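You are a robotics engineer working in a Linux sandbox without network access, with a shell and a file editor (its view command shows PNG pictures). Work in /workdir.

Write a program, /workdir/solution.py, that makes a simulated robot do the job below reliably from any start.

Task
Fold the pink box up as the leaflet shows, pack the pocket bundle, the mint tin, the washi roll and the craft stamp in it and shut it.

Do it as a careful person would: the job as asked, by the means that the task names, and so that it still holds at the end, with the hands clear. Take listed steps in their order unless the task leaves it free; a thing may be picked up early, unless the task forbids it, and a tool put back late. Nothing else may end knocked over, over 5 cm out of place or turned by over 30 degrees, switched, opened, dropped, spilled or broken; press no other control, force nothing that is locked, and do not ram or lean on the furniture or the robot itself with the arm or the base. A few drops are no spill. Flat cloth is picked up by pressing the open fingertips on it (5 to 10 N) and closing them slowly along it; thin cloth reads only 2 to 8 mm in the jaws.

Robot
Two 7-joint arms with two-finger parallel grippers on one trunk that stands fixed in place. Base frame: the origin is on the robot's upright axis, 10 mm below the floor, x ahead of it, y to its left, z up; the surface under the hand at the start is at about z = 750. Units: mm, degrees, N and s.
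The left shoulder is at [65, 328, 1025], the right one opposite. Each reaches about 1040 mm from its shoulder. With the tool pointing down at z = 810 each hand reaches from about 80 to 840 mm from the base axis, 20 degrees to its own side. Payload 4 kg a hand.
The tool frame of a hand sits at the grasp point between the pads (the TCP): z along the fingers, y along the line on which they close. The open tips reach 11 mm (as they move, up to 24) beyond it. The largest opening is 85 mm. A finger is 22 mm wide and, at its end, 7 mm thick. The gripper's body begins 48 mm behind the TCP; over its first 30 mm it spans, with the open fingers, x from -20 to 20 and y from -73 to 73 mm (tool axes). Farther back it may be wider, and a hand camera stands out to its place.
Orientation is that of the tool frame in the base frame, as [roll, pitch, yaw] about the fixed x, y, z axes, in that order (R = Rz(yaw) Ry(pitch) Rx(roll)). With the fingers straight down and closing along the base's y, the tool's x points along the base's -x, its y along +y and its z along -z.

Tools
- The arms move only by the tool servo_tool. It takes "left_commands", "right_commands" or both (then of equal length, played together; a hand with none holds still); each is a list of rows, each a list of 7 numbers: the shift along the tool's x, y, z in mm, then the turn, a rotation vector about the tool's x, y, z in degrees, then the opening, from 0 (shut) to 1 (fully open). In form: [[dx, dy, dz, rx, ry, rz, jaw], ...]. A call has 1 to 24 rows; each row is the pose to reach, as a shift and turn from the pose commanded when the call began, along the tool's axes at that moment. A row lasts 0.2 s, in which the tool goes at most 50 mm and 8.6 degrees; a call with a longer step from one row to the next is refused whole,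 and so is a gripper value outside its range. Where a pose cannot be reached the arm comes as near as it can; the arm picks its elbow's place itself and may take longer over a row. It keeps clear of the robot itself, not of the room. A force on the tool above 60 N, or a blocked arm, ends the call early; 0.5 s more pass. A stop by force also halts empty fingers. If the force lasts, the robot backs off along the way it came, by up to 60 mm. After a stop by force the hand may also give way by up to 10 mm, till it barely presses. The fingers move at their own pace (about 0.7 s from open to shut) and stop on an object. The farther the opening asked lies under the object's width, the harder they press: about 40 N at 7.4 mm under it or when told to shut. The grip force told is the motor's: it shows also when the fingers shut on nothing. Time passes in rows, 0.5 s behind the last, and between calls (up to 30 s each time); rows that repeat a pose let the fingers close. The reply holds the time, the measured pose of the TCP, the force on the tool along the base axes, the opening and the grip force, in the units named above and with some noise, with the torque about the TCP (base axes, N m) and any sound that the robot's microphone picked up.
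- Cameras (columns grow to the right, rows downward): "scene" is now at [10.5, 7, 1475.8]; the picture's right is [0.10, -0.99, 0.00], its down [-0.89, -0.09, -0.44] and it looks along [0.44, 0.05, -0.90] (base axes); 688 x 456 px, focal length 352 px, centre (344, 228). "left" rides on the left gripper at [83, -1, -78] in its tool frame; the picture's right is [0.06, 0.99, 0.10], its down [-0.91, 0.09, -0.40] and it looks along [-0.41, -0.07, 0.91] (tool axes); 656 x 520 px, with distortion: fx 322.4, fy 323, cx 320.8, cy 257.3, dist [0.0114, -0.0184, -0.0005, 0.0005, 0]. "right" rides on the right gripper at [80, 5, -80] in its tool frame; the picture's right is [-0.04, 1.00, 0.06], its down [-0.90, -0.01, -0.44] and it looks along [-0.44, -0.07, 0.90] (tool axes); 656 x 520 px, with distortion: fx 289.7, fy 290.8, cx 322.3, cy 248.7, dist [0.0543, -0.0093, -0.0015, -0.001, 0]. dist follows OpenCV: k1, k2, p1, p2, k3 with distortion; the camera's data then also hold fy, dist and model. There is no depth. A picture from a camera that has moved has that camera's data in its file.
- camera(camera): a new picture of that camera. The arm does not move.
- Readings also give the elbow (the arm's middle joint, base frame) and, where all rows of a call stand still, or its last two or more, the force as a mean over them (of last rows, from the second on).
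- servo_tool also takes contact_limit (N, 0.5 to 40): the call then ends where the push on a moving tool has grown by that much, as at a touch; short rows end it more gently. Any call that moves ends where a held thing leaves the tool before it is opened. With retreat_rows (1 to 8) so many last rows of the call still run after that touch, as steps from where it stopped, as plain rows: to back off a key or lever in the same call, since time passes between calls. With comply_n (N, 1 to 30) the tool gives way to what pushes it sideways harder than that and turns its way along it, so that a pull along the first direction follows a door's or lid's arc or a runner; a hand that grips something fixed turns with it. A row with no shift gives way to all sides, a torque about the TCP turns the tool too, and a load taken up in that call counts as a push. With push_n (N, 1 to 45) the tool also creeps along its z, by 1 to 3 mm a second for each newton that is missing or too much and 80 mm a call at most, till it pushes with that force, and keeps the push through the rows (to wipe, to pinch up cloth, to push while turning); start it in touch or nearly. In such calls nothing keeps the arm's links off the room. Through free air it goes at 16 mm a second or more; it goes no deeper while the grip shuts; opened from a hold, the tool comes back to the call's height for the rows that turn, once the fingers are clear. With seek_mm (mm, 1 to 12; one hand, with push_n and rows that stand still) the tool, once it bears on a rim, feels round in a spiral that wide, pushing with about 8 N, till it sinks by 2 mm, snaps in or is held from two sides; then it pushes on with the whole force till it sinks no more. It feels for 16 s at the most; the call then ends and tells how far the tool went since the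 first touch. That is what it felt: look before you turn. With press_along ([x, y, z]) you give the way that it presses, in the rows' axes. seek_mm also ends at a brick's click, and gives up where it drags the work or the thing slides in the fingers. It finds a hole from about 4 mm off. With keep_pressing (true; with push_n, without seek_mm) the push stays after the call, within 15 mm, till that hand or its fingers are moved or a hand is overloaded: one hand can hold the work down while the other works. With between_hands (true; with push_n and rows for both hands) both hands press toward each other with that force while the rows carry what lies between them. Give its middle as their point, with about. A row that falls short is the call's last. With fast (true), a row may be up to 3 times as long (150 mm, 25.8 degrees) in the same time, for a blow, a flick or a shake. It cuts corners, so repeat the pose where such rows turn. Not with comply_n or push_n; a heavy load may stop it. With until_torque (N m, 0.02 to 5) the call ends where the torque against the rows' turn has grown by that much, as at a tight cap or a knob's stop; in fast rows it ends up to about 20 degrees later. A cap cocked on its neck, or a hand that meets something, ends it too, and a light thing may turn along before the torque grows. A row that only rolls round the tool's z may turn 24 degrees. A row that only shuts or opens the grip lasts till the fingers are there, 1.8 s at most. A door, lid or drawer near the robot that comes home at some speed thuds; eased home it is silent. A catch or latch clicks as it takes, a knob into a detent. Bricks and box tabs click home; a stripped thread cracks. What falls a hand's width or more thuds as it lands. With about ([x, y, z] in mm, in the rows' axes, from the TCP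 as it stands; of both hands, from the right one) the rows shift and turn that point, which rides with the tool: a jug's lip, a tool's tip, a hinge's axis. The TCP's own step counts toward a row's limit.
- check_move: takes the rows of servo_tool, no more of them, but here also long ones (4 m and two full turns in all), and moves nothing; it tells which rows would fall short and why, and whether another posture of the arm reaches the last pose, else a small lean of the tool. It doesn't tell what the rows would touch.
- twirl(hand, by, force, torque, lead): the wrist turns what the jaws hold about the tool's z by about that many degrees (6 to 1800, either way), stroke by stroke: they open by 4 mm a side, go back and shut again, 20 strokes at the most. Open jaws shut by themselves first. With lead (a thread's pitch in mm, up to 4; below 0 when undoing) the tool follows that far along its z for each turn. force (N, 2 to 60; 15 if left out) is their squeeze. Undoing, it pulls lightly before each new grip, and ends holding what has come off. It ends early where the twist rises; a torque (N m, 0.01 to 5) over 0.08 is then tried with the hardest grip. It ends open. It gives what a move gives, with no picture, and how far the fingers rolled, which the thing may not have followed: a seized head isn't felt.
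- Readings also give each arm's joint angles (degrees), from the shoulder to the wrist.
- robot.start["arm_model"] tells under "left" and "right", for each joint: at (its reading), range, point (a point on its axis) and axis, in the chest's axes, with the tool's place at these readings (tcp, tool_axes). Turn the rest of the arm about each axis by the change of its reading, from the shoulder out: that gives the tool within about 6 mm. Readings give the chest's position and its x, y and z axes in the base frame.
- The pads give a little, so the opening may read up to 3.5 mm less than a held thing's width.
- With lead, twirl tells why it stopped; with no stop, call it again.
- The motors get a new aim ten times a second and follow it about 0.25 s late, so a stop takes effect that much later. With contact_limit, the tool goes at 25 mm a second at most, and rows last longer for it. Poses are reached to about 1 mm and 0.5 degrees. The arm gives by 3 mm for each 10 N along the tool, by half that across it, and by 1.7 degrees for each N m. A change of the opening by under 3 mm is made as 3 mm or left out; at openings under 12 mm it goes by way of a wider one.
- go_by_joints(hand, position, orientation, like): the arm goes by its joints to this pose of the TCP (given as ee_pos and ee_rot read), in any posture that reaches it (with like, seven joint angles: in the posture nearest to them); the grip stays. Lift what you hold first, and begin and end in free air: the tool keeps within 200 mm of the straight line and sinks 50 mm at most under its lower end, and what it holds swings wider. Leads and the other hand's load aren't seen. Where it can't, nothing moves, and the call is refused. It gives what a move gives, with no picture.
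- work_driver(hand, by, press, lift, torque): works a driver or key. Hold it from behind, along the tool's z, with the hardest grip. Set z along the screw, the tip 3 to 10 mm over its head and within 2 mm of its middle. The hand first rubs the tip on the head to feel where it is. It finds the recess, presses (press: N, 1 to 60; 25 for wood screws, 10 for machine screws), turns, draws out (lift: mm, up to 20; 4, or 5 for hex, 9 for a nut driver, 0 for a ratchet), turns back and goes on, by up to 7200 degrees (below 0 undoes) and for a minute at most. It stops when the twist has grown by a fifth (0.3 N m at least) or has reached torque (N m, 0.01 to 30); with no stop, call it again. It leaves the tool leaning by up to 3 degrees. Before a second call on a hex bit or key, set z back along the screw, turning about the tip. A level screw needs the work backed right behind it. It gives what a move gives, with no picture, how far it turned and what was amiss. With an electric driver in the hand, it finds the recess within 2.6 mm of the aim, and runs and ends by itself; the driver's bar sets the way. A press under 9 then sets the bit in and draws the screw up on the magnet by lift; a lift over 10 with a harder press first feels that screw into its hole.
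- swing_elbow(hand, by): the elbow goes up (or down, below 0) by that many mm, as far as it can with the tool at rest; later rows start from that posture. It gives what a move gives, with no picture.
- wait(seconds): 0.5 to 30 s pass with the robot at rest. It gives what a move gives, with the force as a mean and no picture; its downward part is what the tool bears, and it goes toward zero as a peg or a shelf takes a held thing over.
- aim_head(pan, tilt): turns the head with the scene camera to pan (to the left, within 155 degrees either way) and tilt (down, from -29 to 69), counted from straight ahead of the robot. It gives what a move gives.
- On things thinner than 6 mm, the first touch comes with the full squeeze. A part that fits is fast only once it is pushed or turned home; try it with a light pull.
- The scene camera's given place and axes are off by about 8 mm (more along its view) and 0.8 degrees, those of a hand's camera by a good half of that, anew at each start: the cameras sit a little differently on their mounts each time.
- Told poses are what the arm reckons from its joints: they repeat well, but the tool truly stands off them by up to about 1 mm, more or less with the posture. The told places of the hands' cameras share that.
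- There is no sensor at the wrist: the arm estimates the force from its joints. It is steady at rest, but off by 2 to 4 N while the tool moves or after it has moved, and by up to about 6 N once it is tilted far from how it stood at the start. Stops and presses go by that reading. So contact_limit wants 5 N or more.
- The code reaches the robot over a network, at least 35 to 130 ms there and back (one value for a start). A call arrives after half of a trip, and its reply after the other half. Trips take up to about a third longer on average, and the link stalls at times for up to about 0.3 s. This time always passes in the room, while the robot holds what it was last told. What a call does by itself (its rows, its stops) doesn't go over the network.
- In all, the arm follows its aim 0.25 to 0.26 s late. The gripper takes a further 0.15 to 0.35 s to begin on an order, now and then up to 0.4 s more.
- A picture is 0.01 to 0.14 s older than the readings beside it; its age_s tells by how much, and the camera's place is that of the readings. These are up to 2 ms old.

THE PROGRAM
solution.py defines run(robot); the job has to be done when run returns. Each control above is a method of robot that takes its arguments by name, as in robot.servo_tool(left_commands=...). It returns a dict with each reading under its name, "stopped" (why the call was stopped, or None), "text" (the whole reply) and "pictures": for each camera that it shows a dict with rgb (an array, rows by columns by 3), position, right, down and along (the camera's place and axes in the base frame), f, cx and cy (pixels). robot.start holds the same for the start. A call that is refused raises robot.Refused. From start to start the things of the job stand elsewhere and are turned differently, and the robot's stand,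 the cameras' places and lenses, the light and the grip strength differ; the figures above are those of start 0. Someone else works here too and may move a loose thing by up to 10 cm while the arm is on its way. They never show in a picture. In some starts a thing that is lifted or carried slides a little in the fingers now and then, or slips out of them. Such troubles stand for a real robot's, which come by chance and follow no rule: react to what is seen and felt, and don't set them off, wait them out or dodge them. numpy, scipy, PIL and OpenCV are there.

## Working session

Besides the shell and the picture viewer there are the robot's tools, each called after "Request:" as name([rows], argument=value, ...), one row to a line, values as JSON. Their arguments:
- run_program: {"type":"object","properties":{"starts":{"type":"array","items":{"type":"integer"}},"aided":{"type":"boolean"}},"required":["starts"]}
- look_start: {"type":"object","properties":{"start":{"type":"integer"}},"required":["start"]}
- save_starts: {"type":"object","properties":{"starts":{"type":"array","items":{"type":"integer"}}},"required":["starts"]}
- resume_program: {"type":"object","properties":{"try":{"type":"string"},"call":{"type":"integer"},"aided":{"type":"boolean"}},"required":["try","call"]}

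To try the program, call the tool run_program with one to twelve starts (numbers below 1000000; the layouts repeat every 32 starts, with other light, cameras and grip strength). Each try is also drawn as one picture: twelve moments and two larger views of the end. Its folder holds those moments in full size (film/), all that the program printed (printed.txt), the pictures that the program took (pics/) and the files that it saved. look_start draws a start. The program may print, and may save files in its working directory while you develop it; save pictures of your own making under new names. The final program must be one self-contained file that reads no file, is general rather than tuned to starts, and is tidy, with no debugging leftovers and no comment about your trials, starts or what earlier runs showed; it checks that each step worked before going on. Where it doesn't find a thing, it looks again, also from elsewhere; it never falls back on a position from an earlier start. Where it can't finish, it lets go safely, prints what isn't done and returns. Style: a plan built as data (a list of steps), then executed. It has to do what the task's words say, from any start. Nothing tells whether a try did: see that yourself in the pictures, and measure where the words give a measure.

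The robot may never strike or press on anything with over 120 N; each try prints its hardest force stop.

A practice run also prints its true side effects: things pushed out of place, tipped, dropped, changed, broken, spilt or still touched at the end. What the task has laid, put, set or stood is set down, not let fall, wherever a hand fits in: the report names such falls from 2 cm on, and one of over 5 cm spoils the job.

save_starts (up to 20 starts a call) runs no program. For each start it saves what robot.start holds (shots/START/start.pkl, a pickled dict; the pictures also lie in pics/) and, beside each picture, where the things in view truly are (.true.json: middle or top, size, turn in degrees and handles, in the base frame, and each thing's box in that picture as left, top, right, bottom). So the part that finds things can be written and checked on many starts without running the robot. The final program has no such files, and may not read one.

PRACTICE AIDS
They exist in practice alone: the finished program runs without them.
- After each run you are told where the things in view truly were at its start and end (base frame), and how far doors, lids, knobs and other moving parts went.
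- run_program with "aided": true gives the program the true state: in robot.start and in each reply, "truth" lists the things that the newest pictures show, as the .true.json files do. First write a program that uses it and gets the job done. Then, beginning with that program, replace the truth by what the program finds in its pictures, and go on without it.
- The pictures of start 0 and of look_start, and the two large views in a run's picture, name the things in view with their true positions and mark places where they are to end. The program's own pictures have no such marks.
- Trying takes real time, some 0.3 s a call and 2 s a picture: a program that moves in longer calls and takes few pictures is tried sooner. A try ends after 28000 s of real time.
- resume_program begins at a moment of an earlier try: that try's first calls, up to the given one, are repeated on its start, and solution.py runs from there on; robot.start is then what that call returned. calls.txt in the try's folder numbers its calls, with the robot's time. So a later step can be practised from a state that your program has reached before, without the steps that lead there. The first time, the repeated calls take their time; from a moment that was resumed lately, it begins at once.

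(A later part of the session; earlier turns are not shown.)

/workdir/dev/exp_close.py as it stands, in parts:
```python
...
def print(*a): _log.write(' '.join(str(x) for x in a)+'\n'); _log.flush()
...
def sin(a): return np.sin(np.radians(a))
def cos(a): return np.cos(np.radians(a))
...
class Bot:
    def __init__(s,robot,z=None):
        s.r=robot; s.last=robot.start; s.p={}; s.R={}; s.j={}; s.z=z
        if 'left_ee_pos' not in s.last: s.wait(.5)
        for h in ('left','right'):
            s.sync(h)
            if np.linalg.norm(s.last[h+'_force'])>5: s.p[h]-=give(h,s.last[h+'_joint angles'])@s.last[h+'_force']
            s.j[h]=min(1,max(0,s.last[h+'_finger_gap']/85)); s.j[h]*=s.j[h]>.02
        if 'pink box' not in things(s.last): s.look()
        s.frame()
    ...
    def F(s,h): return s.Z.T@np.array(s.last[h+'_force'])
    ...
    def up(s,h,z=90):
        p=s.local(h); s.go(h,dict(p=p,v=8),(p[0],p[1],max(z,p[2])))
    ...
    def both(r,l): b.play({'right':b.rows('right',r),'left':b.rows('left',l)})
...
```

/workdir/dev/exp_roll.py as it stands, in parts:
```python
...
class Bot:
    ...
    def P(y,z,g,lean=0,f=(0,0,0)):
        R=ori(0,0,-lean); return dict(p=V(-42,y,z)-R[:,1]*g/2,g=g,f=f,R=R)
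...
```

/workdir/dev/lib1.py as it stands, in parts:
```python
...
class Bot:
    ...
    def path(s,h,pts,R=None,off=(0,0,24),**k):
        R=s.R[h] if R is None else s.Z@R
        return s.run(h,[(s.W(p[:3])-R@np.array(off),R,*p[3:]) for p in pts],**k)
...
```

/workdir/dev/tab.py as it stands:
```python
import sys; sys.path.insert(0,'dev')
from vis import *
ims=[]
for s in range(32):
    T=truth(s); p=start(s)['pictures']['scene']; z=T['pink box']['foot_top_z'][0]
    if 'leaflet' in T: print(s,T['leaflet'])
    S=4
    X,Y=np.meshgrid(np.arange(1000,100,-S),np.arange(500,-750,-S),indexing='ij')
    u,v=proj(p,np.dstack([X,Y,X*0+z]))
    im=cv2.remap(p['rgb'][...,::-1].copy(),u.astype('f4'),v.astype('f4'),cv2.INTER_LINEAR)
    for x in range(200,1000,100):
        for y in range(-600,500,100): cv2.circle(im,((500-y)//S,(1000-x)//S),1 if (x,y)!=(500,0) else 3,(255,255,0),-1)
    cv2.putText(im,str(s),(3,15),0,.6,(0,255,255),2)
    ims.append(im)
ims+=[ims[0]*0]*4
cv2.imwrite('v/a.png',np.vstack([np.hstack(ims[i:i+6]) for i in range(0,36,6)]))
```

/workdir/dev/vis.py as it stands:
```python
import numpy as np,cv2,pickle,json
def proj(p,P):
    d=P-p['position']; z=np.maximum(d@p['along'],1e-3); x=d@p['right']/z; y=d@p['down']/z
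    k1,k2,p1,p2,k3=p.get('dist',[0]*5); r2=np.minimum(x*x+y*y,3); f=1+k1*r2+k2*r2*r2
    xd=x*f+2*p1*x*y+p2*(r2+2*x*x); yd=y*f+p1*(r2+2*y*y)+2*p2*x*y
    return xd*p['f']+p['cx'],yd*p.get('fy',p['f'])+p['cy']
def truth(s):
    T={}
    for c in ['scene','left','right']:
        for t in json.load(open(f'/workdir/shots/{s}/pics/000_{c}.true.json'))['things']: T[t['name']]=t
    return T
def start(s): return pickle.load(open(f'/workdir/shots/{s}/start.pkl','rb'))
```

View /workdir/start0/pics/000_scene.png

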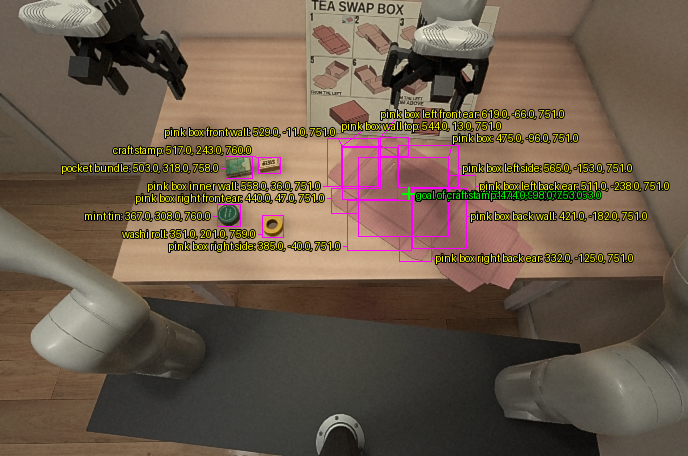

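```bash
cd /workdir; python3 dev/tab.py | head -3 | cut -c1-400; python3 - <<'E'
import sys; sys.path.insert(0,'dev')
from vis import *
for s in range(32):
    T=truth(s); b=T['pink box']; S=start(s)
    print(s,[int(x) for x in b['centre']],round((b['yaw']-180+180)%360-180),' '.join(f"{k.split()[1][:2]}{[int(x) for x in T[k]['centre'][:2]]}".replace(' ','') for k in ('pocket bundle','mint tin','washi roll','craft stamp') if k in T),[k for k in T if 'pink' not in k and k not in ('pocket bundle','mint tin','washi roll','craft stamp')],S['head pan, tilt'],[int(x) for x in S['left_ee_pos']],[int(x) for x in S['right_ee_pos']])
E
```

```text
4 {'name': 'leaflet', 'centre': [752.0, -154.0, 875.0], 'size': [420.0, 193.0, 265.0], 'yaw': -92.0, 'tilt': 0, 'foot_top_z': [743.0, 1008.0], 'box': [252, 289, 596, 528]}
8 {'name': 'leaflet', 'centre': [730.0, -136.0, 866.0], 'size': [420.0, 193.0, 265.0], 'yaw': -96.0, 'tilt': 0, 'foot_top_z': [733.0, 998.0], 'box': [43, 247, 503, 527]}
17 {'name': 'leaflet', 'centre': [707.0, -197.0, 883.0], 'size': [420.0, 193.0, 265.0], 'yaw': -88.0, 'tilt': 0, 'foot_top_z': [750.0, 1015.0], 'box': [52, 239, 524, 532]}
0 [475, -96, 751] -32 bu[503,318] ti[367,308] ro[351,201] st[517,243] [] [6.0, 63.7] [413, 351, 1081] [452, -82, 1062]
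1 [500, -233, 733] -5 bu[634,112] ti[549,152] ro[578,209] st[660,173] [] [-9.2, 55.8] [487, 240, 1007] [491, -230, 985]
2 [463, -190, 740] -9 bu[404,48] ti[572,114] ro[404,153] st[566,209] [] [-12.3, 59.3] [515, 173, 999] [436, -144, 1054]
3 [444, -170, 737] -3 bu[429,64] ti[495,166] ro[515,58] st[398,171] [] [6.9, 61.0] [494, 226, 1000] [478, -259, 1008]
4 [409, -300, 744] 5 bu[401,188] ti[502,111] ro[522,12] st[355,14] ['leaflet'] [-8.1, 60.4] [531, 116, 979] [472, -269, 1086]
5 [615, -256, 733] 35 bu[473,251] ti[600,157] ro[621,269] st[513,135] [] [-7.0, 53.9] [501, 208, 1002] [432, -154, 1069]
6 [439, -292, 738] 22 bu[461,177] ti[571,196] ro[552,74] st[395,41] [] [-16.5, 58.2] [520, 158, 1025] [489, -236, 1014]
7 [679, -244, 735] -28 bu[659,268] ti[761,241] ro[645,106] st[759,142] [] [-13.8, 39.6] [476, 262, 1017] [569, -263, 970]
8 [447, -147, 734] -7 bu[380,325] ti[473,203] ro[471,306] st[357,208] ['leaflet'] [23.1, 60.2] [449, 306, 1063] [534, -97, 996]
9 [515, -243, 733] 8 bu[400,243] ti[450,159] ro[574,125] st[526,225] [] [2.4, 57.3] [517, 167, 996] [499, -214, 1062]
10 [427, -374, 739] -35 bu[474,161] ti[378,113] ro[382,7] st[474,54] [] [-16.8, 59.1] [374, 37, 1017] [447, -308, 1079]
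11 [431, -239, 747] 8 bu[390,59] ti[441,190] ro[372,185] st[466,72] [] [-5.9, 60.1] [488, 238, 1065] [485, -244, 1053]
12 [476, -247, 749] 30 bu[414,144] ti[442,219] ro[498,168] st[518,54] [] [-6.2, 57.3] [509, 190, 1029] [427, -169, 1090]
13 [441, -158, 750] 0 bu[368,78] ti[460,119] ro[431,202] st[327,225] [] [-5.5, 64.2] [528, 336, 981] [441, -128, 1054]
14 [423, -67, 734] -10 bu[413,183] ti[531,196] ro[308,288] st[474,309] [] [8.6, 60.1] [496, 379, 972] [445, -112, 1034]
15 [402, -129, 733] 21 bu[386,137] ti[379,240] ro[456,228] st[459,99] [] [13.6, 68.8] [566, 379, 1020] [445, -114, 1068]
16 [483, -19, 746] -14 bu[404,243] ti[392,358] ro[533,253] st[527,352] [] [16.0, 58.2] [489, 572, 978] [376, -8, 1071]
17 [408, -230, 751] -5 bu[402,109] ti[328,252] ro[431,258] st[493,162] ['leaflet'] [-17.4, 55.9] [486, 244, 1034] [518, -161, 1003]
18 [416, -175, 748] -44 bu[453,220] ti[403,104] ro[539,145] st[533,240] ['leaflet'] [-3.2, 56.2] [497, 308, 1001] [498, -335, 983]
19 [527, -198, 740] 8 bu[489,51] ti[459,198] ro[556,186] st[557,80] [] [-1.0, 56.0] [431, 160, 1071] [512, -179, 986]
20 [447, -158, 732] 10 bu[391,189] ti[520,134] ro[393,102] st[511,237] [] [1.9, 59.6] [483, 247, 1004] [517, -168, 1019]
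21 [416, -172, 747] -3 bu[392,211] ti[368,126] ro[523,84] st[487,272] ['leaflet'] [-2.5, 58.8] [448, 307, 1073] [531, -114, 1025]
22 [467, -257, 738] 20 bu[568,218] ti[567,91] ro[458,91] st[505,218] [] [-11.2, 50.7] [441, 130, 1054] [500, -214, 995]
23 [499, -379, 743] 18 bu[468,99] ti[560,25] ro[503,164] st[393,9] [] [-9.9, 59.7] [449, 95, 1074] [510, -365, 1038]
24 [439, -307, 751] 5 bu[384,89] ti[469,164] ro[383,189] st[498,66] ['leaflet'] [-14.9, 60.3] [515, 173, 1039] [486, -241, 987]
25 [465, -213, 741] -35 bu[503,210] ti[419,222] ro[522,69] st[390,101] ['leaflet'] [0.3, 59.3] [496, 220, 998] [515, -171, 992]
26 [468, -2, 750] 18 bu[533,327] ti[485,252] ro[436,322] st[429,230] [] [23.5, 57.3] [437, 324, 1064] [456, -57, 1021]
27 [509, -174, 745] 3 bu[471,60] ti[594,47] ro[515,181] st[573,133] [] [3.2, 57.8] [492, 229, 1061] [490, -233, 978]
28 [444, -238, 739] -8 bu[332,21] ti[496,53] ro[330,184] st[473,130] ['leaflet'] [-12.0, 61.4] [523, 143, 1005] [500, -213, 1024]
29 [482, -221, 751] 8 bu[516,86] ti[391,212] ro[413,89] st[468,205] [] [-8.9, 59.2] [433, 152, 1085] [472, -269, 1082]
30 [578, -211, 740] 27 bu[505,184] ti[582,112] ro[627,223] st[485,97] [] [-12.8, 57.8] [425, 174, 1061] [493, -225, 992]
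31 [349, -284, 737] -8 bu[387,167] ti[512,138] ro[343,52] st[512,33] ['leaflet'] [-11.1, 61.4] [535, 93, 1005] [512, -357, 986]
```

View /workdir/v/a.png

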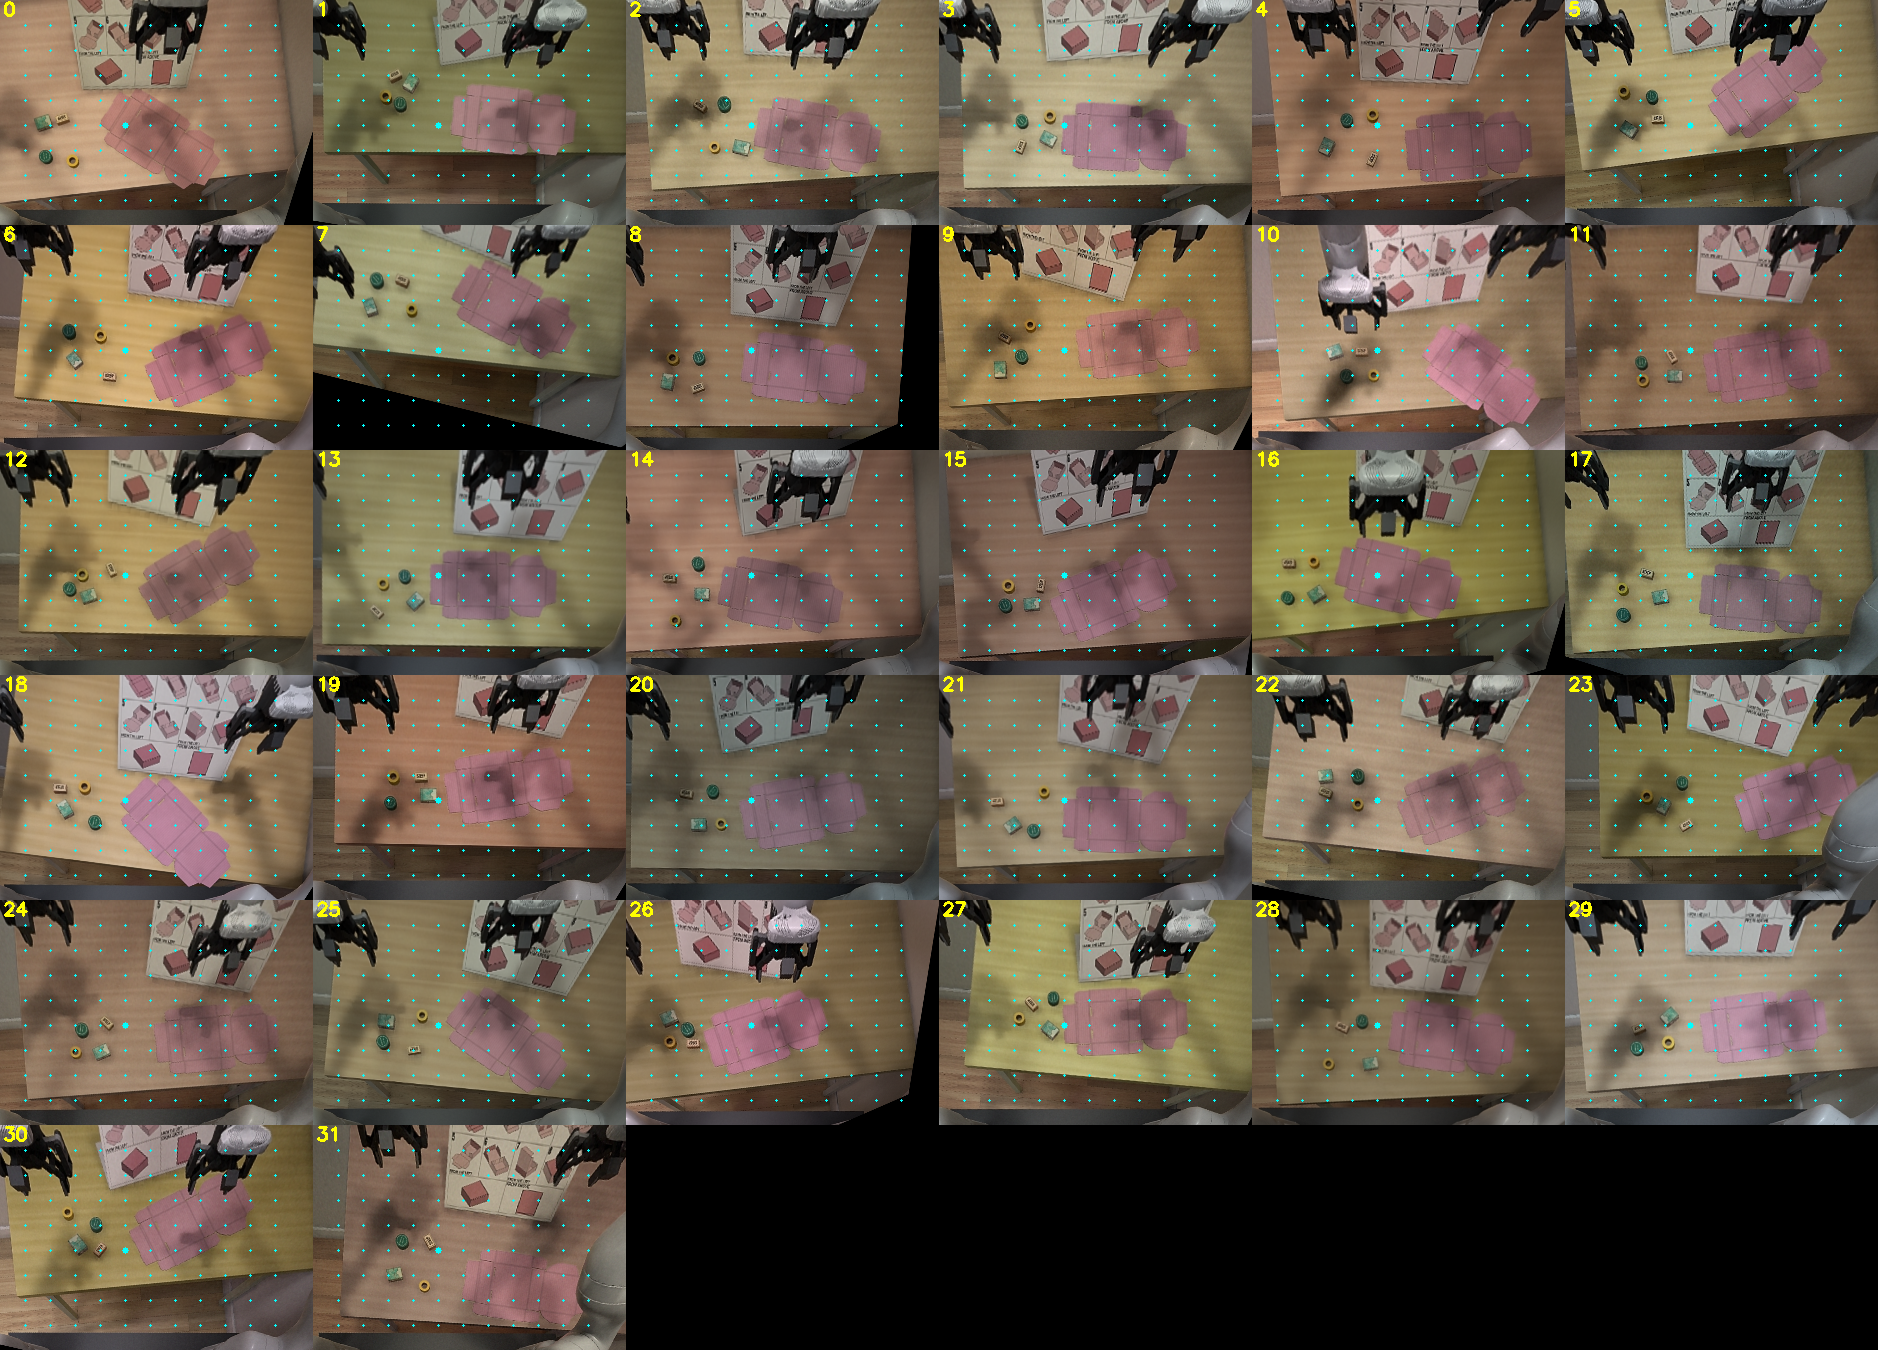

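```bash
cd /workdir; cut -c1-130 runs/019_start3/log.txt | head -14; echo; cut -c1-130 runs/034_start3/log.txt | head -24; echo; cut -c1-130 runs/023_start3/log.txt | head -24; echo;  cut -c1-150 runs/032_start3/log.txt; ls runs/034_start3/pics | head; python3 - <<'E'
import sys; sys.path.insert(0,'dev')
from vis import *
S=start(3); print(S['arm_model']['left']['range']); print(S.keys()); print({k:(v if k!='rgb' else 0) for k,v in S['pictures']['left'].items()})
out=pickle.load(open('runs/003_start21/out.pkl','rb'))
T={}
for r in out:
    tr=r['truth']
    for t in (tr['things'] if isinstance(tr,dict) else tr): T[t['name']]=t
print(list(T)); print(truth(3)['craft stamp'],truth(3)['pocket bundle'])
E
```

```text
press t=154 l:[-24.5,35.2,3.8] F[1,1,26] box[442,-171,737] 177 lbe=-5 lfe=-5 ls=81 rs=78
stroke2 t=160 r:[64.0,0.4,24.1] F[7,-1,13] box[442,-171,737] 177 lbe=-17 lfe=-17 ls=143
held t=181 r:[62.2,0.1,22.4] F[5,-2,12] box[442,-171,737] 177 lbe=-28 lfe=-28 ls=147
rest t=183 box[442,-171,737] 177 lbe=-13 lfe=-13 ls=88
ear 40 t=187 r:[67.7,-116.8,7.9] F[4,-3,1] box[442,-171,737] 177 lbe=34 ls=94
ear 90 t=189 r:[38.2,-89.7,7.3] F[1,-2,2] box[441,-171,737] 177 lbe=90 ls=92
ear t=191 r:[50.6,-42.7,8.0] F[0,-3,2] box[441,-171,737] 177 lbe=153 ls=86
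ear rest t=197 box[441,-171,737] 177 lbe=87
press t=201 l:[25.2,35.0,3.5] F[0,3,28] box[441,-171,737] 177 
stroke2 t=209 r:[-62.8,0.5,24.0] F[-9,0,20] box[441,-171,737] 177 rbe=-18 rfe=-19 rs=144
held t=220 r:[-59.8,0.4,19.9] F[-3,0,10] box[441,-171,737] 177 rbe=-48 rfe=-48 rs=152
rest t=222 box[441,-171,737] 177 rbe=-25 rfe=-25 rs=90
ear 40 t=226 r:[-69.7,-117.1,7.7] F[-6,-4,4] box[442,-171,737] 177 rbe=32 rs=94
ear 90 t=228 r:[-40.4,-87.2,8.9] F[-2,-5,4] box[443,-171,737] 177 rbe=92 rs=92

top t=362 l:[-1.2,73.6,52.2] F[1,-1,13] box[442,-171,737] 177 fw=90 iw=98 lbe=87 lfe=90 ls=89 rbe=86 rs=90 wt=81
top t=364 l:[-1.3,73.6,51.6] F[3,-1,28] box[442,-171,737] 177 iw=90 wt=89
top t=369 box[442,-171,737] 177 fw=89
shifted t=380 box[447,-87,737] 177 rfe=90
press t=386 l:[29.7,-195.1,3.3] F[8,1,27] box[448,-88,737] 177 
edge t=390 r:[-129.4,-205.3,0.7] F[-14,-1,4] box[448,-88,737] 177 
stroke1 t=394 r:[-102.9,-203.6,32.0] F[-1,-1,2] box[448,-88,737] 177 rlw=7
rest t=396 box[448,-88,737] 177 
stroke2 t=401 r:[-62.4,-204.6,12.9] F[-3,0,5] box[447,-88,737] 177 rlw=158
held t=405 r:[-62.4,-204.6,12.9] F[-3,0,5] box[447,-88,737] 177 
rest t=407 box[447,-88,737] 177 rlw=92
press t=414 l:[-30.4,-195.3,4.5] F[-6,1,29] box[447,-88,737] 177 
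edge t=421 r:[128.1,-204.7,0.3] F[13,-1,2] box[447,-88,737] 177 
stroke1 t=425 r:[101.4,-205.1,27.4] F[5,-1,5] box[447,-88,737] 177 llw=72
rest t=427 box[447,-88,737] 177 llw=34
stroke2 t=431 r:[59.9,-204.4,9.0] F[5,1,6] box[447,-88,737] 177 llw=167
held t=436 r:[59.3,-204.4,8.6] F[4,1,5] box[447,-88,737] 177 
rest t=438 box[447,-88,737] 177 llw=98
press t=444 l:[-0.7,-174.5,3.3] F[2,7,27] box[447,-87,737] 177 
edge t=450 r:[-1.1,-320.1,-0.0] F[1,-15,4] box[447,-87,737] 177 
stroke1 t=454 r:[-0.8,-300.9,35.2] F[0,-12,13] box[447,-87,737] 177 lf=59
rest t=456 box[447,-87,737] 177 lf=26
stroke2 t=461 r:[-0.4,-250.9,6.5] F[1,-2,11] box[447,-87,737] 177 lf=172
held t=469 r:[-0.4,-250.9,6.4] F[1,-2,10] box[447,-87,737] 177 

press t=279 r:[2.2,-46.8,3.0] F[3,-2,36] box[443,-172,737] 177 lbe=87 lfe=89 ls=82 rbe=86 rfe=94 rs=85
edge t=285 l:[12.8,190.4,0.2] F[0,14,5] box[443,-173,737] 177 
stroke1 t=287 l:[12.4,188.5,13.7] F[2,14,1] box[443,-173,737] 177 fw=2 iw=5 wt=5
stroke1 t=288 l:[12.5,183.3,25.6] F[1,15,5] box[443,-173,737] 177 fw=-0 iw=15 wt=15
stroke1 t=290 l:[12.6,171.9,38.9] F[2,13,11] box[443,-174,737] 177 iw=39 wt=13
stroke1 t=291 l:[12.5,168.6,39.6] F[3,10,9] box[443,-174,737] 177 iw=45 wt=12
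rest t=294 box[443,-174,737] 177 iw=19 wt=1
e t=295 l:[12.9,188.2,0.7] F[0,6,2] box[443,-174,737] 177 
a9 t=296 l:[11.9,181.5,14.3] F[1,2,-1] box[443,-174,737] 177 fw=4 iw=25 wt=4
a18 t=297 l:[12.6,174.2,26.4] F[0,1,-1] box[443,-174,737] 177 fw=8 iw=28 wt=6
a30 t=299 l:[12.2,161.8,40.2] F[0,3,0] box[443,-174,737] 177 fw=13 iw=36 wt=10
a45 t=300 l:[12.0,147.7,57.5] F[0,4,-1] box[443,-174,737] 177 fw=27
a60 t=301 l:[12.1,130.1,70.7] F[-1,2,0] box[443,-174,737] 177 fw=40 iw=39 wt=12
a75 t=302 l:[12.2,109.2,80.7] F[0,2,2] box[443,-174,737] 177 fw=56 iw=38
a90 t=303 l:[12.1,87.6,85.4] F[1,3,2] box[443,-174,737] 177 fw=73 iw=35 wt=10
top105.0 t=305 l:[11.2,76.2,88.4] F[1,2,0] box[443,-173,737] 177 fw=84 iw=30 wt=8
top120.0 t=306 l:[11.5,66.5,84.3] F[0,2,1] box[443,-173,737] 177 fw=90 lfe=91
top135.0 t=307 l:[11.4,59.3,78.0] F[-1,2,3] box[443,-173,737] 177 iw=40 lfe=92 wt=13
top150.0 t=308 l:[11.3,53.4,69.7] F[0,3,3] box[443,-173,737] 177 iw=47 lfe=96 rfe=101 wt=21
top165.0 t=309 l:[11.6,49.5,60.0] F[1,4,4] box[443,-173,737] 177 iw=51 wt=33
top180.0 t=311 l:[11.5,47.9,55.0] F[-2,5,13] box[443,-173,737] 177 iw=50 lfe=98 rfe=105 wt=44
rest t=318 box[443,-173,737] 177 fw=52 iw=27 lfe=89 ls=83 rfe=94 wt=24

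top t=328 l:[-41.9,61.9,40.5] F[1,1,2] g56.4 box[443,-173,737] 177 fw=87 iw=32 lbe=87 lfe=89 ls=88 rbe=86 rfe=90 rs=90 wt=79
g47 t=330 l:[-41.5,56.2,31.4] F[0,1,3] g47.6 box[443,-173,737] 177 iw=36 wt=84
g42 t=332 l:[-41.6,59.2,22.6] F[1,1,2] g42.2 box[443,-173,737] 177 fw=89 iw=40 lfe=91 ls=90 wt=94
g37 t=333 l:[-41.3,63.0,18.0] F[-1,1,3] g36.7 box[443,-173,737] 177 fw=90 iw=47 wt=98
   NOTE stopped in row 4 (left hand): the held thing left the tool;  
g30 t=336 l:[-42.0,67.2,14.5] F[1,1,0] g30.9 box[443,-173,737] 177 iw=62 wt=94
g24 t=338 l:[-42.0,68.7,14.6] F[-1,-1,2] g26.9 box[443,-173,737] 177 iw=70 rfe=92 wt=89
g19.5 t=340 l:[-41.7,70.9,15.0] F[-1,-1,2] g22.4 box[443,-173,737] 177 iw=88 wt=78
g15.5 t=342 l:[-41.8,73.0,15.6] F[-1,-1,3] g18.4 box[443,-173,737] 177 iw=101 wt=71
g9 t=344 l:[-41.8,74.3,14.4] F[-1,1,1] g9.9 box[443,-172,737] 177 iw=104 lfe=90 rfe=90 wt=76
   NOTE heard: click, click 
f t=345 l:[-41.6,74.3,12.7] F[0,-1,6] g9.9 box[443,-172,737] 177 iw=101 wt=80
f t=346 l:[-42.0,74.7,7.1] F[3,-3,6] g9.9 box[443,-172,737] 177 
   NOTE stopped in row 3 (left hand): the held thing left the tool;  
f t=349 l:[-43.1,75.2,3.1] F[3,-2,9] g9.5 box[443,-171,737] 177 
open t=354 l:[-43.9,75.9,4.1] F[1,1,0] g20.4 box[442,-171,737] 177 fw=90 iw=99
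rest t=356 box[442,-171,737] 177 
154_scene.json
154_scene.png
161_right.json
161_right.png
205_right.json
205_right.png
206_scene.json
206_scene.png
[[-175.0, 175.0], [-126.0, 126.0], [-175.0, 175.0], [2.0, 145.0], [-175.0, 175.0], [-117.0, 117.0], [-175.0, 175.0]]
dict_keys(['stopped', 'text', 'clock', 'left_ee_pos', 'left_ee_rot', 'left_force', 'left_ft_torque', 'left_finger_gap', 'left_finger_force', 'left_joint angles', 'left_elbow', 'right_ee_pos', 'right_ee_rot', 'right_force', 'right_ft_torque', 'right_finger_gap', 'right_finger_force', 'right_joint angles', 'right_elbow', 'chest position', 'chest axes', 'head pan, tilt', 'pictures', 'arm_model'])
{'position': array([ 416.9,  221.3, 1076.5]), 'right': array([-0.1217,  0.9925,  0.0164]), 'down': array([0.9097, 0.1049, 0.4016]), 'along': array([ 0.3969,  0.0639, -0.9157]), 'f': 254.5, 'cx': 327.3, 'cy': 267.4, 'fy': 254.7, 'dist': array([ 0.0566, -0.0147,  0.0004, -0.0003,  0.    ]), 'model': 'radial', 'age_s': 0.028, 'rgb': 0}
['pink box', 'pocket bundle', 'pink box inside', 'mint tin', 'washi roll', 'craft stamp', 'leaflet', 'pink box left side', 'pink box left front ear', 'pink box left back ear', 'pink box front wall', 'pink box wall top', 'pink box inner wall', 'pink box back wall', 'pink box left lid wing', 'pink box right side', 'pink box lid', 'pink box lid flap', 'pink box right front ear', 'pink box right back ear', 'pink box right lid wing']
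{'name': 'craft stamp', 'centre': [398.0, 171.0, 746.0], 'size': [50.0, 28.0, 20.0], 'yaw': 159.0, 'tilt': 0, 'foot_top_z': [736.0, 756.0]} {'name': 'pocket bundle', 'centre': [429.0, 64.0, 745.0], 'size': [58.0, 44.0, 18.0], 'yaw': -117.0, 'tilt': 0, 'foot_top_z': [736.0, 753.0], 'box': [582, 82, 683, 153]}
```

```bash
cd /workdir; cat > dev/slots.py <<'E'
import numpy as np,itertools,sys
from scipy.optimize import minimize
rng=np.random.default_rng(0)
IT={'b':(63,49,20),'t':(53,0,22),'w':(48,0,19),'s':(53,30,20)}
def sd(k,P,x,y,a):
    L,W,H=IT[k]; d=P[:,:2]-(x,y)
    if not W: return np.hypot(*d.T)-L/2
    u=np.array([np.cos(a),np.sin(a)]); q=np.abs(np.c_[d@u,d@[-u[1],u[0]]])-(W/2,L/2)
    return np.hypot(*np.maximum(q,0).T)+np.minimum(q.max(1),0)
t=np.linspace(0,2*np.pi,32,endpoint=False)
def outl(k,x,y,a):
    L,W,H=IT[k]; c=np.c_[np.cos(t),np.sin(t)]
    if not W: return c*L/2+(x,y)
    c=c/np.abs(c).max(1)[:,None]*(W/2,L/2); u=np.array([np.cos(a),np.sin(a)])
    return c[:,:1]*u+c[:,1:]*[-u[1],u[0]]+(x,y)
hs=np.array([0,8,45,70.]);os_=np.array([7,14,32,32.])
def fing(k,x,y,a,l,z):
    L,W,H=IT[k]; w=(W or L)/2; g=w+2; u=np.array([np.cos(a),np.sin(a)]); v=np.array([-u[1],u[0]]); P=[]
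    for s in (1,-1):
        o=s*(g+os_); h=hs+7
        uu=o*np.cos(l)+h*np.sin(l); zz=3+w*abs(np.sin(l))-o*np.sin(l)+h*np.cos(l)
        e=np.interp(z,zz,uu)
        for ee in (e,s*g):
            for b in (-11,-5,0,5,11): P.append((x,y)+u*ee+v*b)
    return np.array(P)
def cons(v,order):
    m=v[-1]; S=v[:-1].reshape(4,4)*[10,10,1,1]; C=[]
    for i,k in enumerate(order):
        x,y,a,l=S[i]; O=outl(k,x,y,a); F=fing(k,x,y,a,l,52); G=fing(k,x,y,a,l,24)
        C+=[69-O[:,0].max(),69+O[:,0].min(),56-O[:,1].max(),71+O[:,1].min(),80-F[:,0].max(),80+F[:,0].min(),68-F[:,1].max(),72+F[:,1].min()]
        for j in range(i):
            C+=[sd(order[j],O,*S[j][:3]).min(),sd(order[j],G,*S[j][:3]).min(),np.hypot(x-S[j][0],y-S[j][1])-35]
    return np.array(C)-m
for lean in (0,10):
    res=[]
    for it in range(150):
        order=''.join(rng.permutation(list('btws'))); q=rng.permutation([(3,2),(-3,2),(3,-3.5),(-3,-3.5)])
        v=np.r_[np.c_[q,rng.uniform(0,3.14,4),np.zeros(4)].ravel(),-10]; L=np.radians(lean)+1e-4
        r=minimize(lambda v:-v[-1],v,jac=lambda v:-np.eye(17)[-1],constraints=dict(type='ineq',fun=cons,args=(order,)),bounds=[(-6,6),(-6,6),(-9,9),(-L,L)]*4+[(-50,50)],method='SLSQP',options=dict(maxiter=35))
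        m=cons(np.r_[r.x[:-1],0],order).min(); S=r.x[:-1].reshape(4,4)*[10,10,57.3,57.3]
        res.append((round(m,1),order,S.round().astype(int).tolist()))
    print(lean); [print(x) for x in sorted(res)[::-1][:5]]
E
time python3 dev/slots.py
```

```text
0
(np.float64(1.7), 'tbsw', [[23, 24, 147, 0], [20, -36, -5, 0], [-37, 19, 116, 0], [-30, -23, 44, 0]])
(np.float64(1.6), 'tswb', [[-14, 28, 29, 0], [41, 19, 90, 0], [-43, -15, 116, 0], [20, -34, 12, 0]])
(np.float64(1.4), 'tsbw', [[20, -36, 155, 0], [-35, -32, 39, 0], [-8, 20, 188, 0], [44, 11, 116, 0]])
(np.float64(1.3), 'twbs', [[-23, 25, 33, 0], [-28, -27, 39, 0], [36, 10, 90, 0], [31, -43, 180, 0]])
(np.float64(1.2), 'wbts', [[-26, 26, 35, 0], [22, -38, 0, 0], [25, 21, 38, 0], [-36, -30, 43, 0]])
10
(np.float64(5.5), 'bwst', [[32, 19, 90, -10], [-30, -41, 21, 10], [39, -38, 180, 10], [-34, 15, 137, -10]])
(np.float64(5.1), 'wtsb', [[-18, 26, 41, -10], [37, 19, 51, -10], [39, -39, 0, -10], [-31, -34, 0, 10]])
(np.float64(5.1), 'bstw', [[-32, 19, 91, -10], [-40, -38, 0, 10], [31, 18, 119, -10], [30, -38, 196, 10]])
(np.float64(4.7), 'bwst', [[-26, 17, 86, -9], [-32, -36, 180, -10], [23, -36, 39, 10], [38, 17, 113, -10]])
(np.float64(4.5), 'wtbs', [[32, -43, 0, -10], [-22, -33, 33, 10], [31, 18, 6, -10], [-34, 25, 57, -6]])
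real	1m59.376s
user	3m57.452s
sys	0m0.068s
```

```bash
mkdir -p /workdir/src; cd /workdir; cat > src/1_model.py <<'E'
"""Folds the pink mailer box as its leaflet shows, packs the four things in it and shuts it.

One hand pins the card to the table while a fingertip of the other creases a panel past its
spring-back. A hinged model of the box is fitted to the pictures before and after every stroke.

Box frame: origin on the table under the middle of the box's floor, +Y toward the front wall
(the robot's left), +X away from the robot, Z up. Units: mm, degrees, N and s.
"""
from collections import namedtuple

import cv2
import numpy as np
from scipy.optimize import least_squares
from scipy.spatial.transform import Rotation


class Failed(Exception):
    """A move or a check didn't go as it should."""


# ---------------------------------------------------------------- geometry

X, Y, Z = np.eye(3)


def vec(*values):
    return np.array(values, float)


def sin(degrees):
    return np.sin(np.radians(degrees))


def cos(degrees):
    return np.cos(np.radians(degrees))


def norm(v):
    return np.linalg.norm(v, axis=-1)


def unit(v):
    return v / np.maximum(norm(v), 1e-9)[..., None]


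def turn(rotation_vector):
    return Rotation.from_rotvec(np.radians(rotation_vector)).as_matrix()


def turn_between(a, b):
    """The rotation vector from axes a to axes b, along a."""
    return np.degrees(Rotation.from_matrix(a.T @ b).as_rotvec())


def span(first, last, step):
    return np.linspace(first, last, int(np.ceil(abs(last - first) / step)) + 1)


def down(yaw=0, lean_x=0, lean_y=0):
    """Axes of a hand that points down, yawed, with its body leaning toward +X and +Y."""
    return turn(vec(-lean_y, lean_x, 0)) @ turn(yaw * Z) @ np.diag([1., -1., -1.])


# ---------------------------------------------------------------- the box

CARD = 3.0
SIDES = {'near': -1, 'far': 1}
Panel = namedtuple('Panel', 'parent hinge out length outline')


def cut_out_blank():
    """The panels as they lie flat. Each outline begins and ends on the panel's hinge."""
    def mirrored(*half):
        return list(half) + [(-x, y) for x, y in reversed(half)]

    table = {
        'floor': (None, (0, 0), (0, 1), 76.5, mirrored((81.5, -76.6), (81.5, 76.5))),
        'front wall': ('floor', (0, 76.5), (0, 1), 49.1, mirrored((81.5, 76.5), (81.5, 125.6))),
        'wall top': ('front wall', (0, 125.6), (0, 1), 6.8, mirrored((78, 125.6), (78, 132.4))),
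        'inner wall': ('wall top', (0, 132.4), (0, 1), 47, mirrored((78, 132.4), (76, 179.4))),
        'back wall': ('floor', (0, -76.6), (0, -1), 49.1, mirrored((81.5, -76.6), (81.5, -125.7))),
        'lid': ('back wall', (0, -125.7), (0, -1), 143.3, mirrored((77.2, -125.7), (77.2, -269))),
        'flap': ('lid', (0, -269), (0, -1), 41, mirrored((72, -269), (61, -310))),
    }
    for side, s in SIDES.items():
        def on_side(*points):
            return [(s * x, y) for x, y in points]

        table[side + ' side'] = ('floor', (s * 81.5, 0), (s, 0), 49,
                                 on_side((81.5, -73.3), (130.5, -73.3), (130.5, 73.3), (81.5, 73.3)))
        table[side + ' front ear'] = (side + ' side', (s * 106, 73.3), (0, 1), 58.7,
                                      on_side((84, 73.3), (84, 132), (119, 132), (129, 112), (129, 73.3)))
        table[side + ' back ear'] = (side + ' side', (s * 106, -73.3), (0, -1), 55.7,
                                     on_side((84, -73.3), (84, -129), (119, -129), (129, -109), (129, -73.3)))
        table[side + ' wing'] = ('lid', (s * 77.2, -200), (s, 0), 41,
                                 on_side((77.2, -133), (91, -137), (103, -146), (112, -159), (118.2, -177),
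                                         (118.2, -248), (77.2, -263)))
    return {name: Panel(parent, vec(*hinge, CARD / 2), vec(*out, 0), length, np.array(outline, float))
            for name, (parent, hinge, out, length, outline) in table.items()}


PANELS = cut_out_blank()


class Box:
    """Where the box lies and how far each of its panels is folded."""

    def __init__(self, origin=(0, 0, 0), yaw=0.0, angles=None):
        self.origin = vec(*origin)
        self.yaw = yaw
        self.angles = {**dict.fromkeys(PANELS, 0.0), **(angles or {})}

    @property
    def axes(self):
        return turn(self.yaw * Z)

    def to_base(self, points):
        return self.origin + np.asarray(points, float) @ self.axes.T

    def from_base(self, points):
        return (np.asarray(points, float) - self.origin) @ self.axes

    def folded(self, angles):
        return Box(self.origin, self.yaw, {**self.angles, **angles})

    def frames(self):
        """For each panel, the axes and the shift that take the flat blank's points to the base frame."""
        frames = {None: (self.axes, self.origin)}
        for name, panel in PANELS.items():
            axes, shift = frames[panel.parent]
            fold = turn(vec(panel.out[1], -panel.out[0], 0) * self.angles[name])
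            frames[name] = axes @ fold, shift + axes @ (panel.hinge - fold @ panel.hinge)
        return frames


E
cat > src/2_arms.py <<'E'
# ---------------------------------------------------------------- the arms

HANDS = {'left': 1, 'right': -1}
OTHER = {'left': 'right', 'right': 'left'}
WIDEST = 85.0
FINGER = 11.0                 # half the width of a fingertip
ELBOW_UP = [0, 20, 0, 90, 0, 70, 0]

# A waypoint in the box frame: the middle between the fingertips, the hand's axes, the opening,
# the force to bear there, the longest row on the way and the least number of rows.
Way = namedtuple('Way', 'tip axes gap force stride rows', defaults=(None, None, None, (0, 0, 0), None, 1))


def tip_reach(gap):
    """How far the fingertips stand beyond the TCP at this opening."""
    return np.sqrt(57.5 ** 2 - (np.clip(gap, 0, WIDEST) / 2 - 5.7) ** 2) - 33.2


class Arms:
    """Moves the fingertips along waypoints, and bears forces through the give of the arms."""

    def __init__(self, robot, box):
        self.robot = robot
        self.box = box
        self.reading = robot.start
        self.model = robot.start['arm_model']
        self.aim = {hand: (*self.pose(hand), min(self.gap(hand), WIDEST)) for hand in HANDS}
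        self.carrying = None

    def pose(self, hand):
        axes = Rotation.from_euler('xyz', self.reading[hand + '_ee_rot'], degrees=True).as_matrix()
        return vec(*self.reading[hand + '_ee_pos']), axes

    def gap(self, hand):
        return self.reading[hand + '_finger_gap']

    def tip(self, hand):
        tcp, axes = self.pose(hand)
        return self.box.from_base(tcp + axes[:, 2] * tip_reach(self.gap(hand)))

    def force(self, hand):
        return vec(*self.reading[hand + '_force']) @ self.box.axes

    def joints(self, hand):
        """A point on each joint's axis and that axis, in the base frame."""
        model = self.model[hand]
        axes, shift = np.array(self.reading['chest axes']).T, vec(*self.reading['chest position'])
        points, directions = [], []
        for point, axis, at, now in zip(model['point'], model['axis'], model['at'],
                                        self.reading[hand + '_joint angles']):
            point, axis = vec(*point), unit(vec(*axis))
            points.append(axes @ point + shift)
            directions.append(axes @ axis)
            bend = turn(axis * (now - at))
            shift, axes = shift + axes @ (point - bend @ point), axes @ bend
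        return np.array(points), np.array(directions)

    def give(self, hand):
        """The matrix of how far the fingertips yield to a force (mm/N, base axes)."""
        points, directions = self.joints(hand)
        tcp, axes = self.pose(hand)
        along = axes[:, 2]
        jacobian = np.cross(directions, tcp + 24 * along - points).T / 1000
        in_joints = jacobian @ np.diag([1.1] * 4 + [1.5] * 3) @ jacobian.T
        return in_joints + 0.15 * np.eye(3) + 0.16 * np.outer(along, along)

    def stretch(self, hand, tip, axes=down()):
        """The distance from the shoulder to the wrist with the fingertips at this place."""
        return norm(self.box.to_base(vec(*tip) - 310 * axes[:, 2]) - self.joints(hand)[0][1])

    def rows(self, hand, ways, stride=45):
        give, frame = self.give(hand), self.box.axes
        tcp, axes, gap = self.aim[hand]
        rows = []
        for way in ways:
            way = way if isinstance(way, Way) else Way(way)
            next_axes = axes if way.axes is None else frame @ way.axes
            gap = gap if way.gap is None else way.gap
            next_tcp = tcp if way.tip is None else (
                self.box.to_base(way.tip) - next_axes[:, 2] * tip_reach(gap) + give @ frame @ way.force)
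            swing = turn_between(axes, next_axes)
            count = int(np.ceil(max(way.rows, norm(next_tcp - tcp) / (way.stride or stride), norm(swing) / 8)))
            rows += [(tcp + (next_tcp - tcp) * k / count, axes @ turn(swing * k / count), gap)
                     for k in range(1, count + 1)]
            tcp, axes = next_tcp, next_axes
        return rows

    def play(self, rows, **options):
        """Plays rows for one hand or both. Tells whether they ended early at a touch."""
        while any(rows.values()):
            count = min(24, max(map(len, rows.values())))
            commands = {}
            for hand, own in rows.items():
                tcp, axes, _ = self.aim[hand]
                part = (own + (own[-1:] or [self.aim[hand]]) * count)[:count]
                commands[hand + '_commands'] = [
                    vec(*(p - tcp) @ axes, *turn_between(axes, a), gap / WIDEST).tolist() for p, a, gap in part]
                self.aim[hand] = part[-1]
            self.reading = self.robot.servo_tool(**commands, **options)
            text, stopped = self.reading['text'], self.reading['stopped']
            if stopped and 'held thing left' in text and not self.carrying:
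                # Card that slides between the jaws is no loss: both hands go on from that row.
                count = int(text.split('stopped in row ')[1].split()[0].strip(':')) - 1
                rows = {hand: rows.get(hand) or [self.aim[hand]] * (count + 1) for hand in HANDS}
                self.resync()
            elif stopped:
                self.resync()
                if 'contact_limit' in options and 'held thing left' not in text:
                    return True
                raise Failed(f'a move was stopped ({stopped})')
            elif 'short' in text:
                self.resync(rows)
                raise Failed('an arm fell short of its aim')
            rows = {hand: own[count:] for hand, own in rows.items()}
        return False

    def resync(self, hands=HANDS):
        for hand in hands:
            self.aim[hand] = *self.pose(hand), self.aim[hand][2]

    def go(self, hand, *ways, stride=45, **options):
        return self.play({hand: self.rows(hand, ways, stride)}, **options)

    def go_both(self, left, right):
        self.play({'left': self.rows('left', left), 'right': self.rows('right', right)})

    def way_up(self, hand, height):
        """Takes the load off the hand, then rises straight to this height."""
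        tip = self.tip(hand)
        return [Way(tip, stride=8), Way(vec(tip[0], tip[1], max(height, tip[2])))]

    def rise(self, hand, height=90):
        self.go(hand, *self.way_up(hand, height))

    def hop(self, hand, tip, axes=down(), height=90, gap=0):
        """Up, across at this height, and down to the place."""
        height = max(height, tip[2])
        self.go(hand, *self.way_up(hand, height), Way((tip[0], tip[1], height), axes, gap), Way(tip, stride=30))

    def wait(self, seconds):
        self.reading = self.robot.wait(seconds=seconds)

    def unwind(self, hand, position):
        """Brings the arm to its elbow-up posture, with the fingers down and the camera ahead."""
        self.reading = self.robot.go_by_joints(hand=hand, position=list(position), orientation=[180, 0, 0],
                                               like=ELBOW_UP)
        self.resync([hand])


E
grep -h "stopped" runs/*/log.txt | cut -c1-200 | sort | uniq -c | sort -rn | head -12; grep -h "short\|leant" runs/*/log.txt | cut -c1-260 | head -8; cat runs/046_start3/calls.txt | sed -n '1,5p' | cut -c1-200
```

```text
      5    NOTE stopped in row 4 (left hand): the held thing left the tool;  
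      3    NOTE stopped in row 4 (left hand): the held thing left the tool; the commanded pose is now the measured one 
      3    NOTE stopped in row 12 (left hand): the arm was blocked (hand on something outside);  
      1    NOTE the right wrist leant on something, up to 48 N | hardest press of base, trunk or arm so far: 36 N | stopped in row 2 (right hand): the arm was blocked (hand on the other arm); the commanded po
      1    NOTE the left forearm leant on something, up to 13 N | stopped in row 2 (left hand): the held thing left the tool; the commanded pose is now the measured one 
      1    NOTE stops so far: 1 | stopped in row 1 (left hand): the arm was blocked (arm near the robot's body); the commanded pose is now the measured one 
      1    NOTE stopped in row 8 (right hand): the force on the tool passed its limit at 63 N (the readings are from after the stop);  
      1    NOTE stopped in row 4 (right hand): the held thing left the tool;  
      1    NOTE stopped in row 3 (left hand): the held thing left the tool;  
      1    NOTE stopped in row 3 (left hand): the force on the tool passed its limit at 87 N (the readings are from after the stop);  
      1    NOTE stopped in row 1 (left hand): the held thing left the tool;  
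   NOTE left hand out of reach, approached as far as the arm can: row 12 (row 12: joint 7 at its end (1 is at the shoulder); short by 25.0 mm and 5.0 degrees)
   NOTE left hand out of reach, approached as far as the arm can: row 3 (row 3: joint 7 at its end (1 is at the shoulder); short by 5.0 mm and 1.0 degrees)
   NOTE the left forearm leant on something, up to 13 N | stopped in row 2 (left hand): the held thing left the tool; the commanded pose is now the measured one 
   NOTE the left forearm leant on something, up to 21 N 
   NOTE the left forearm leant on something, up to 16 N 
   NOTE the left forearm leant on something, up to 12 N 
   NOTE the right wrist leant on something, up to 25 N 
   NOTE the left wrist leant on something, up to 37 N | hardest press of base, trunk or arm so far: 36 N 
1 9.0 s go_by_joints
2 15.2 s go_by_joints
3 15.3 s camera
4 18.9 s servo_tool
5 21.3 s servo_tool
```

```bash
cd /workdir; ls runs/019_start3/pics runs/023_start3/pics runs/047_start3/pics | grep png | tr '\n' ' '; python3 - <<'E'
import cv2,numpy as np,glob
def Q(im):
    a=np.log(cv2.GaussianBlur(im.astype('f4'),(0,0),.7)+8); q=a[...,0]+.5*a[...,2]-1.5*a[...,1]
    return cv2.cvtColor(np.clip((q+.3)*230,0,255).astype('u1'),cv2.COLOR_GRAY2BGR)
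a=cv2.imread(sorted(glob.glob('runs/023_start3/pics/*left.png'))[-1])
b=cv2.imread('runs/034_start3/pics/206_scene.png')
c=cv2.imread(sorted(glob.glob('runs/023_start3/pics/*scene.png'))[-1])
f=lambda x:cv2.resize(x[120:300,320:520],(578,520),interpolation=cv2.INTER_CUBIC)
cv2.imwrite('v/a.png',np.vstack([np.hstack([a,f(b),f(c)]),np.hstack([Q(a),f(Q(b)),f(Q(c))])]))
E
```

```text
044_scene.png 095_scene.png 098_scene.png 100_left.png 128_left.png 129_scene.png 243_scene.png 246_scene.png 249_scene.png 251_scene.png 253_right.png 256_left.png 
```

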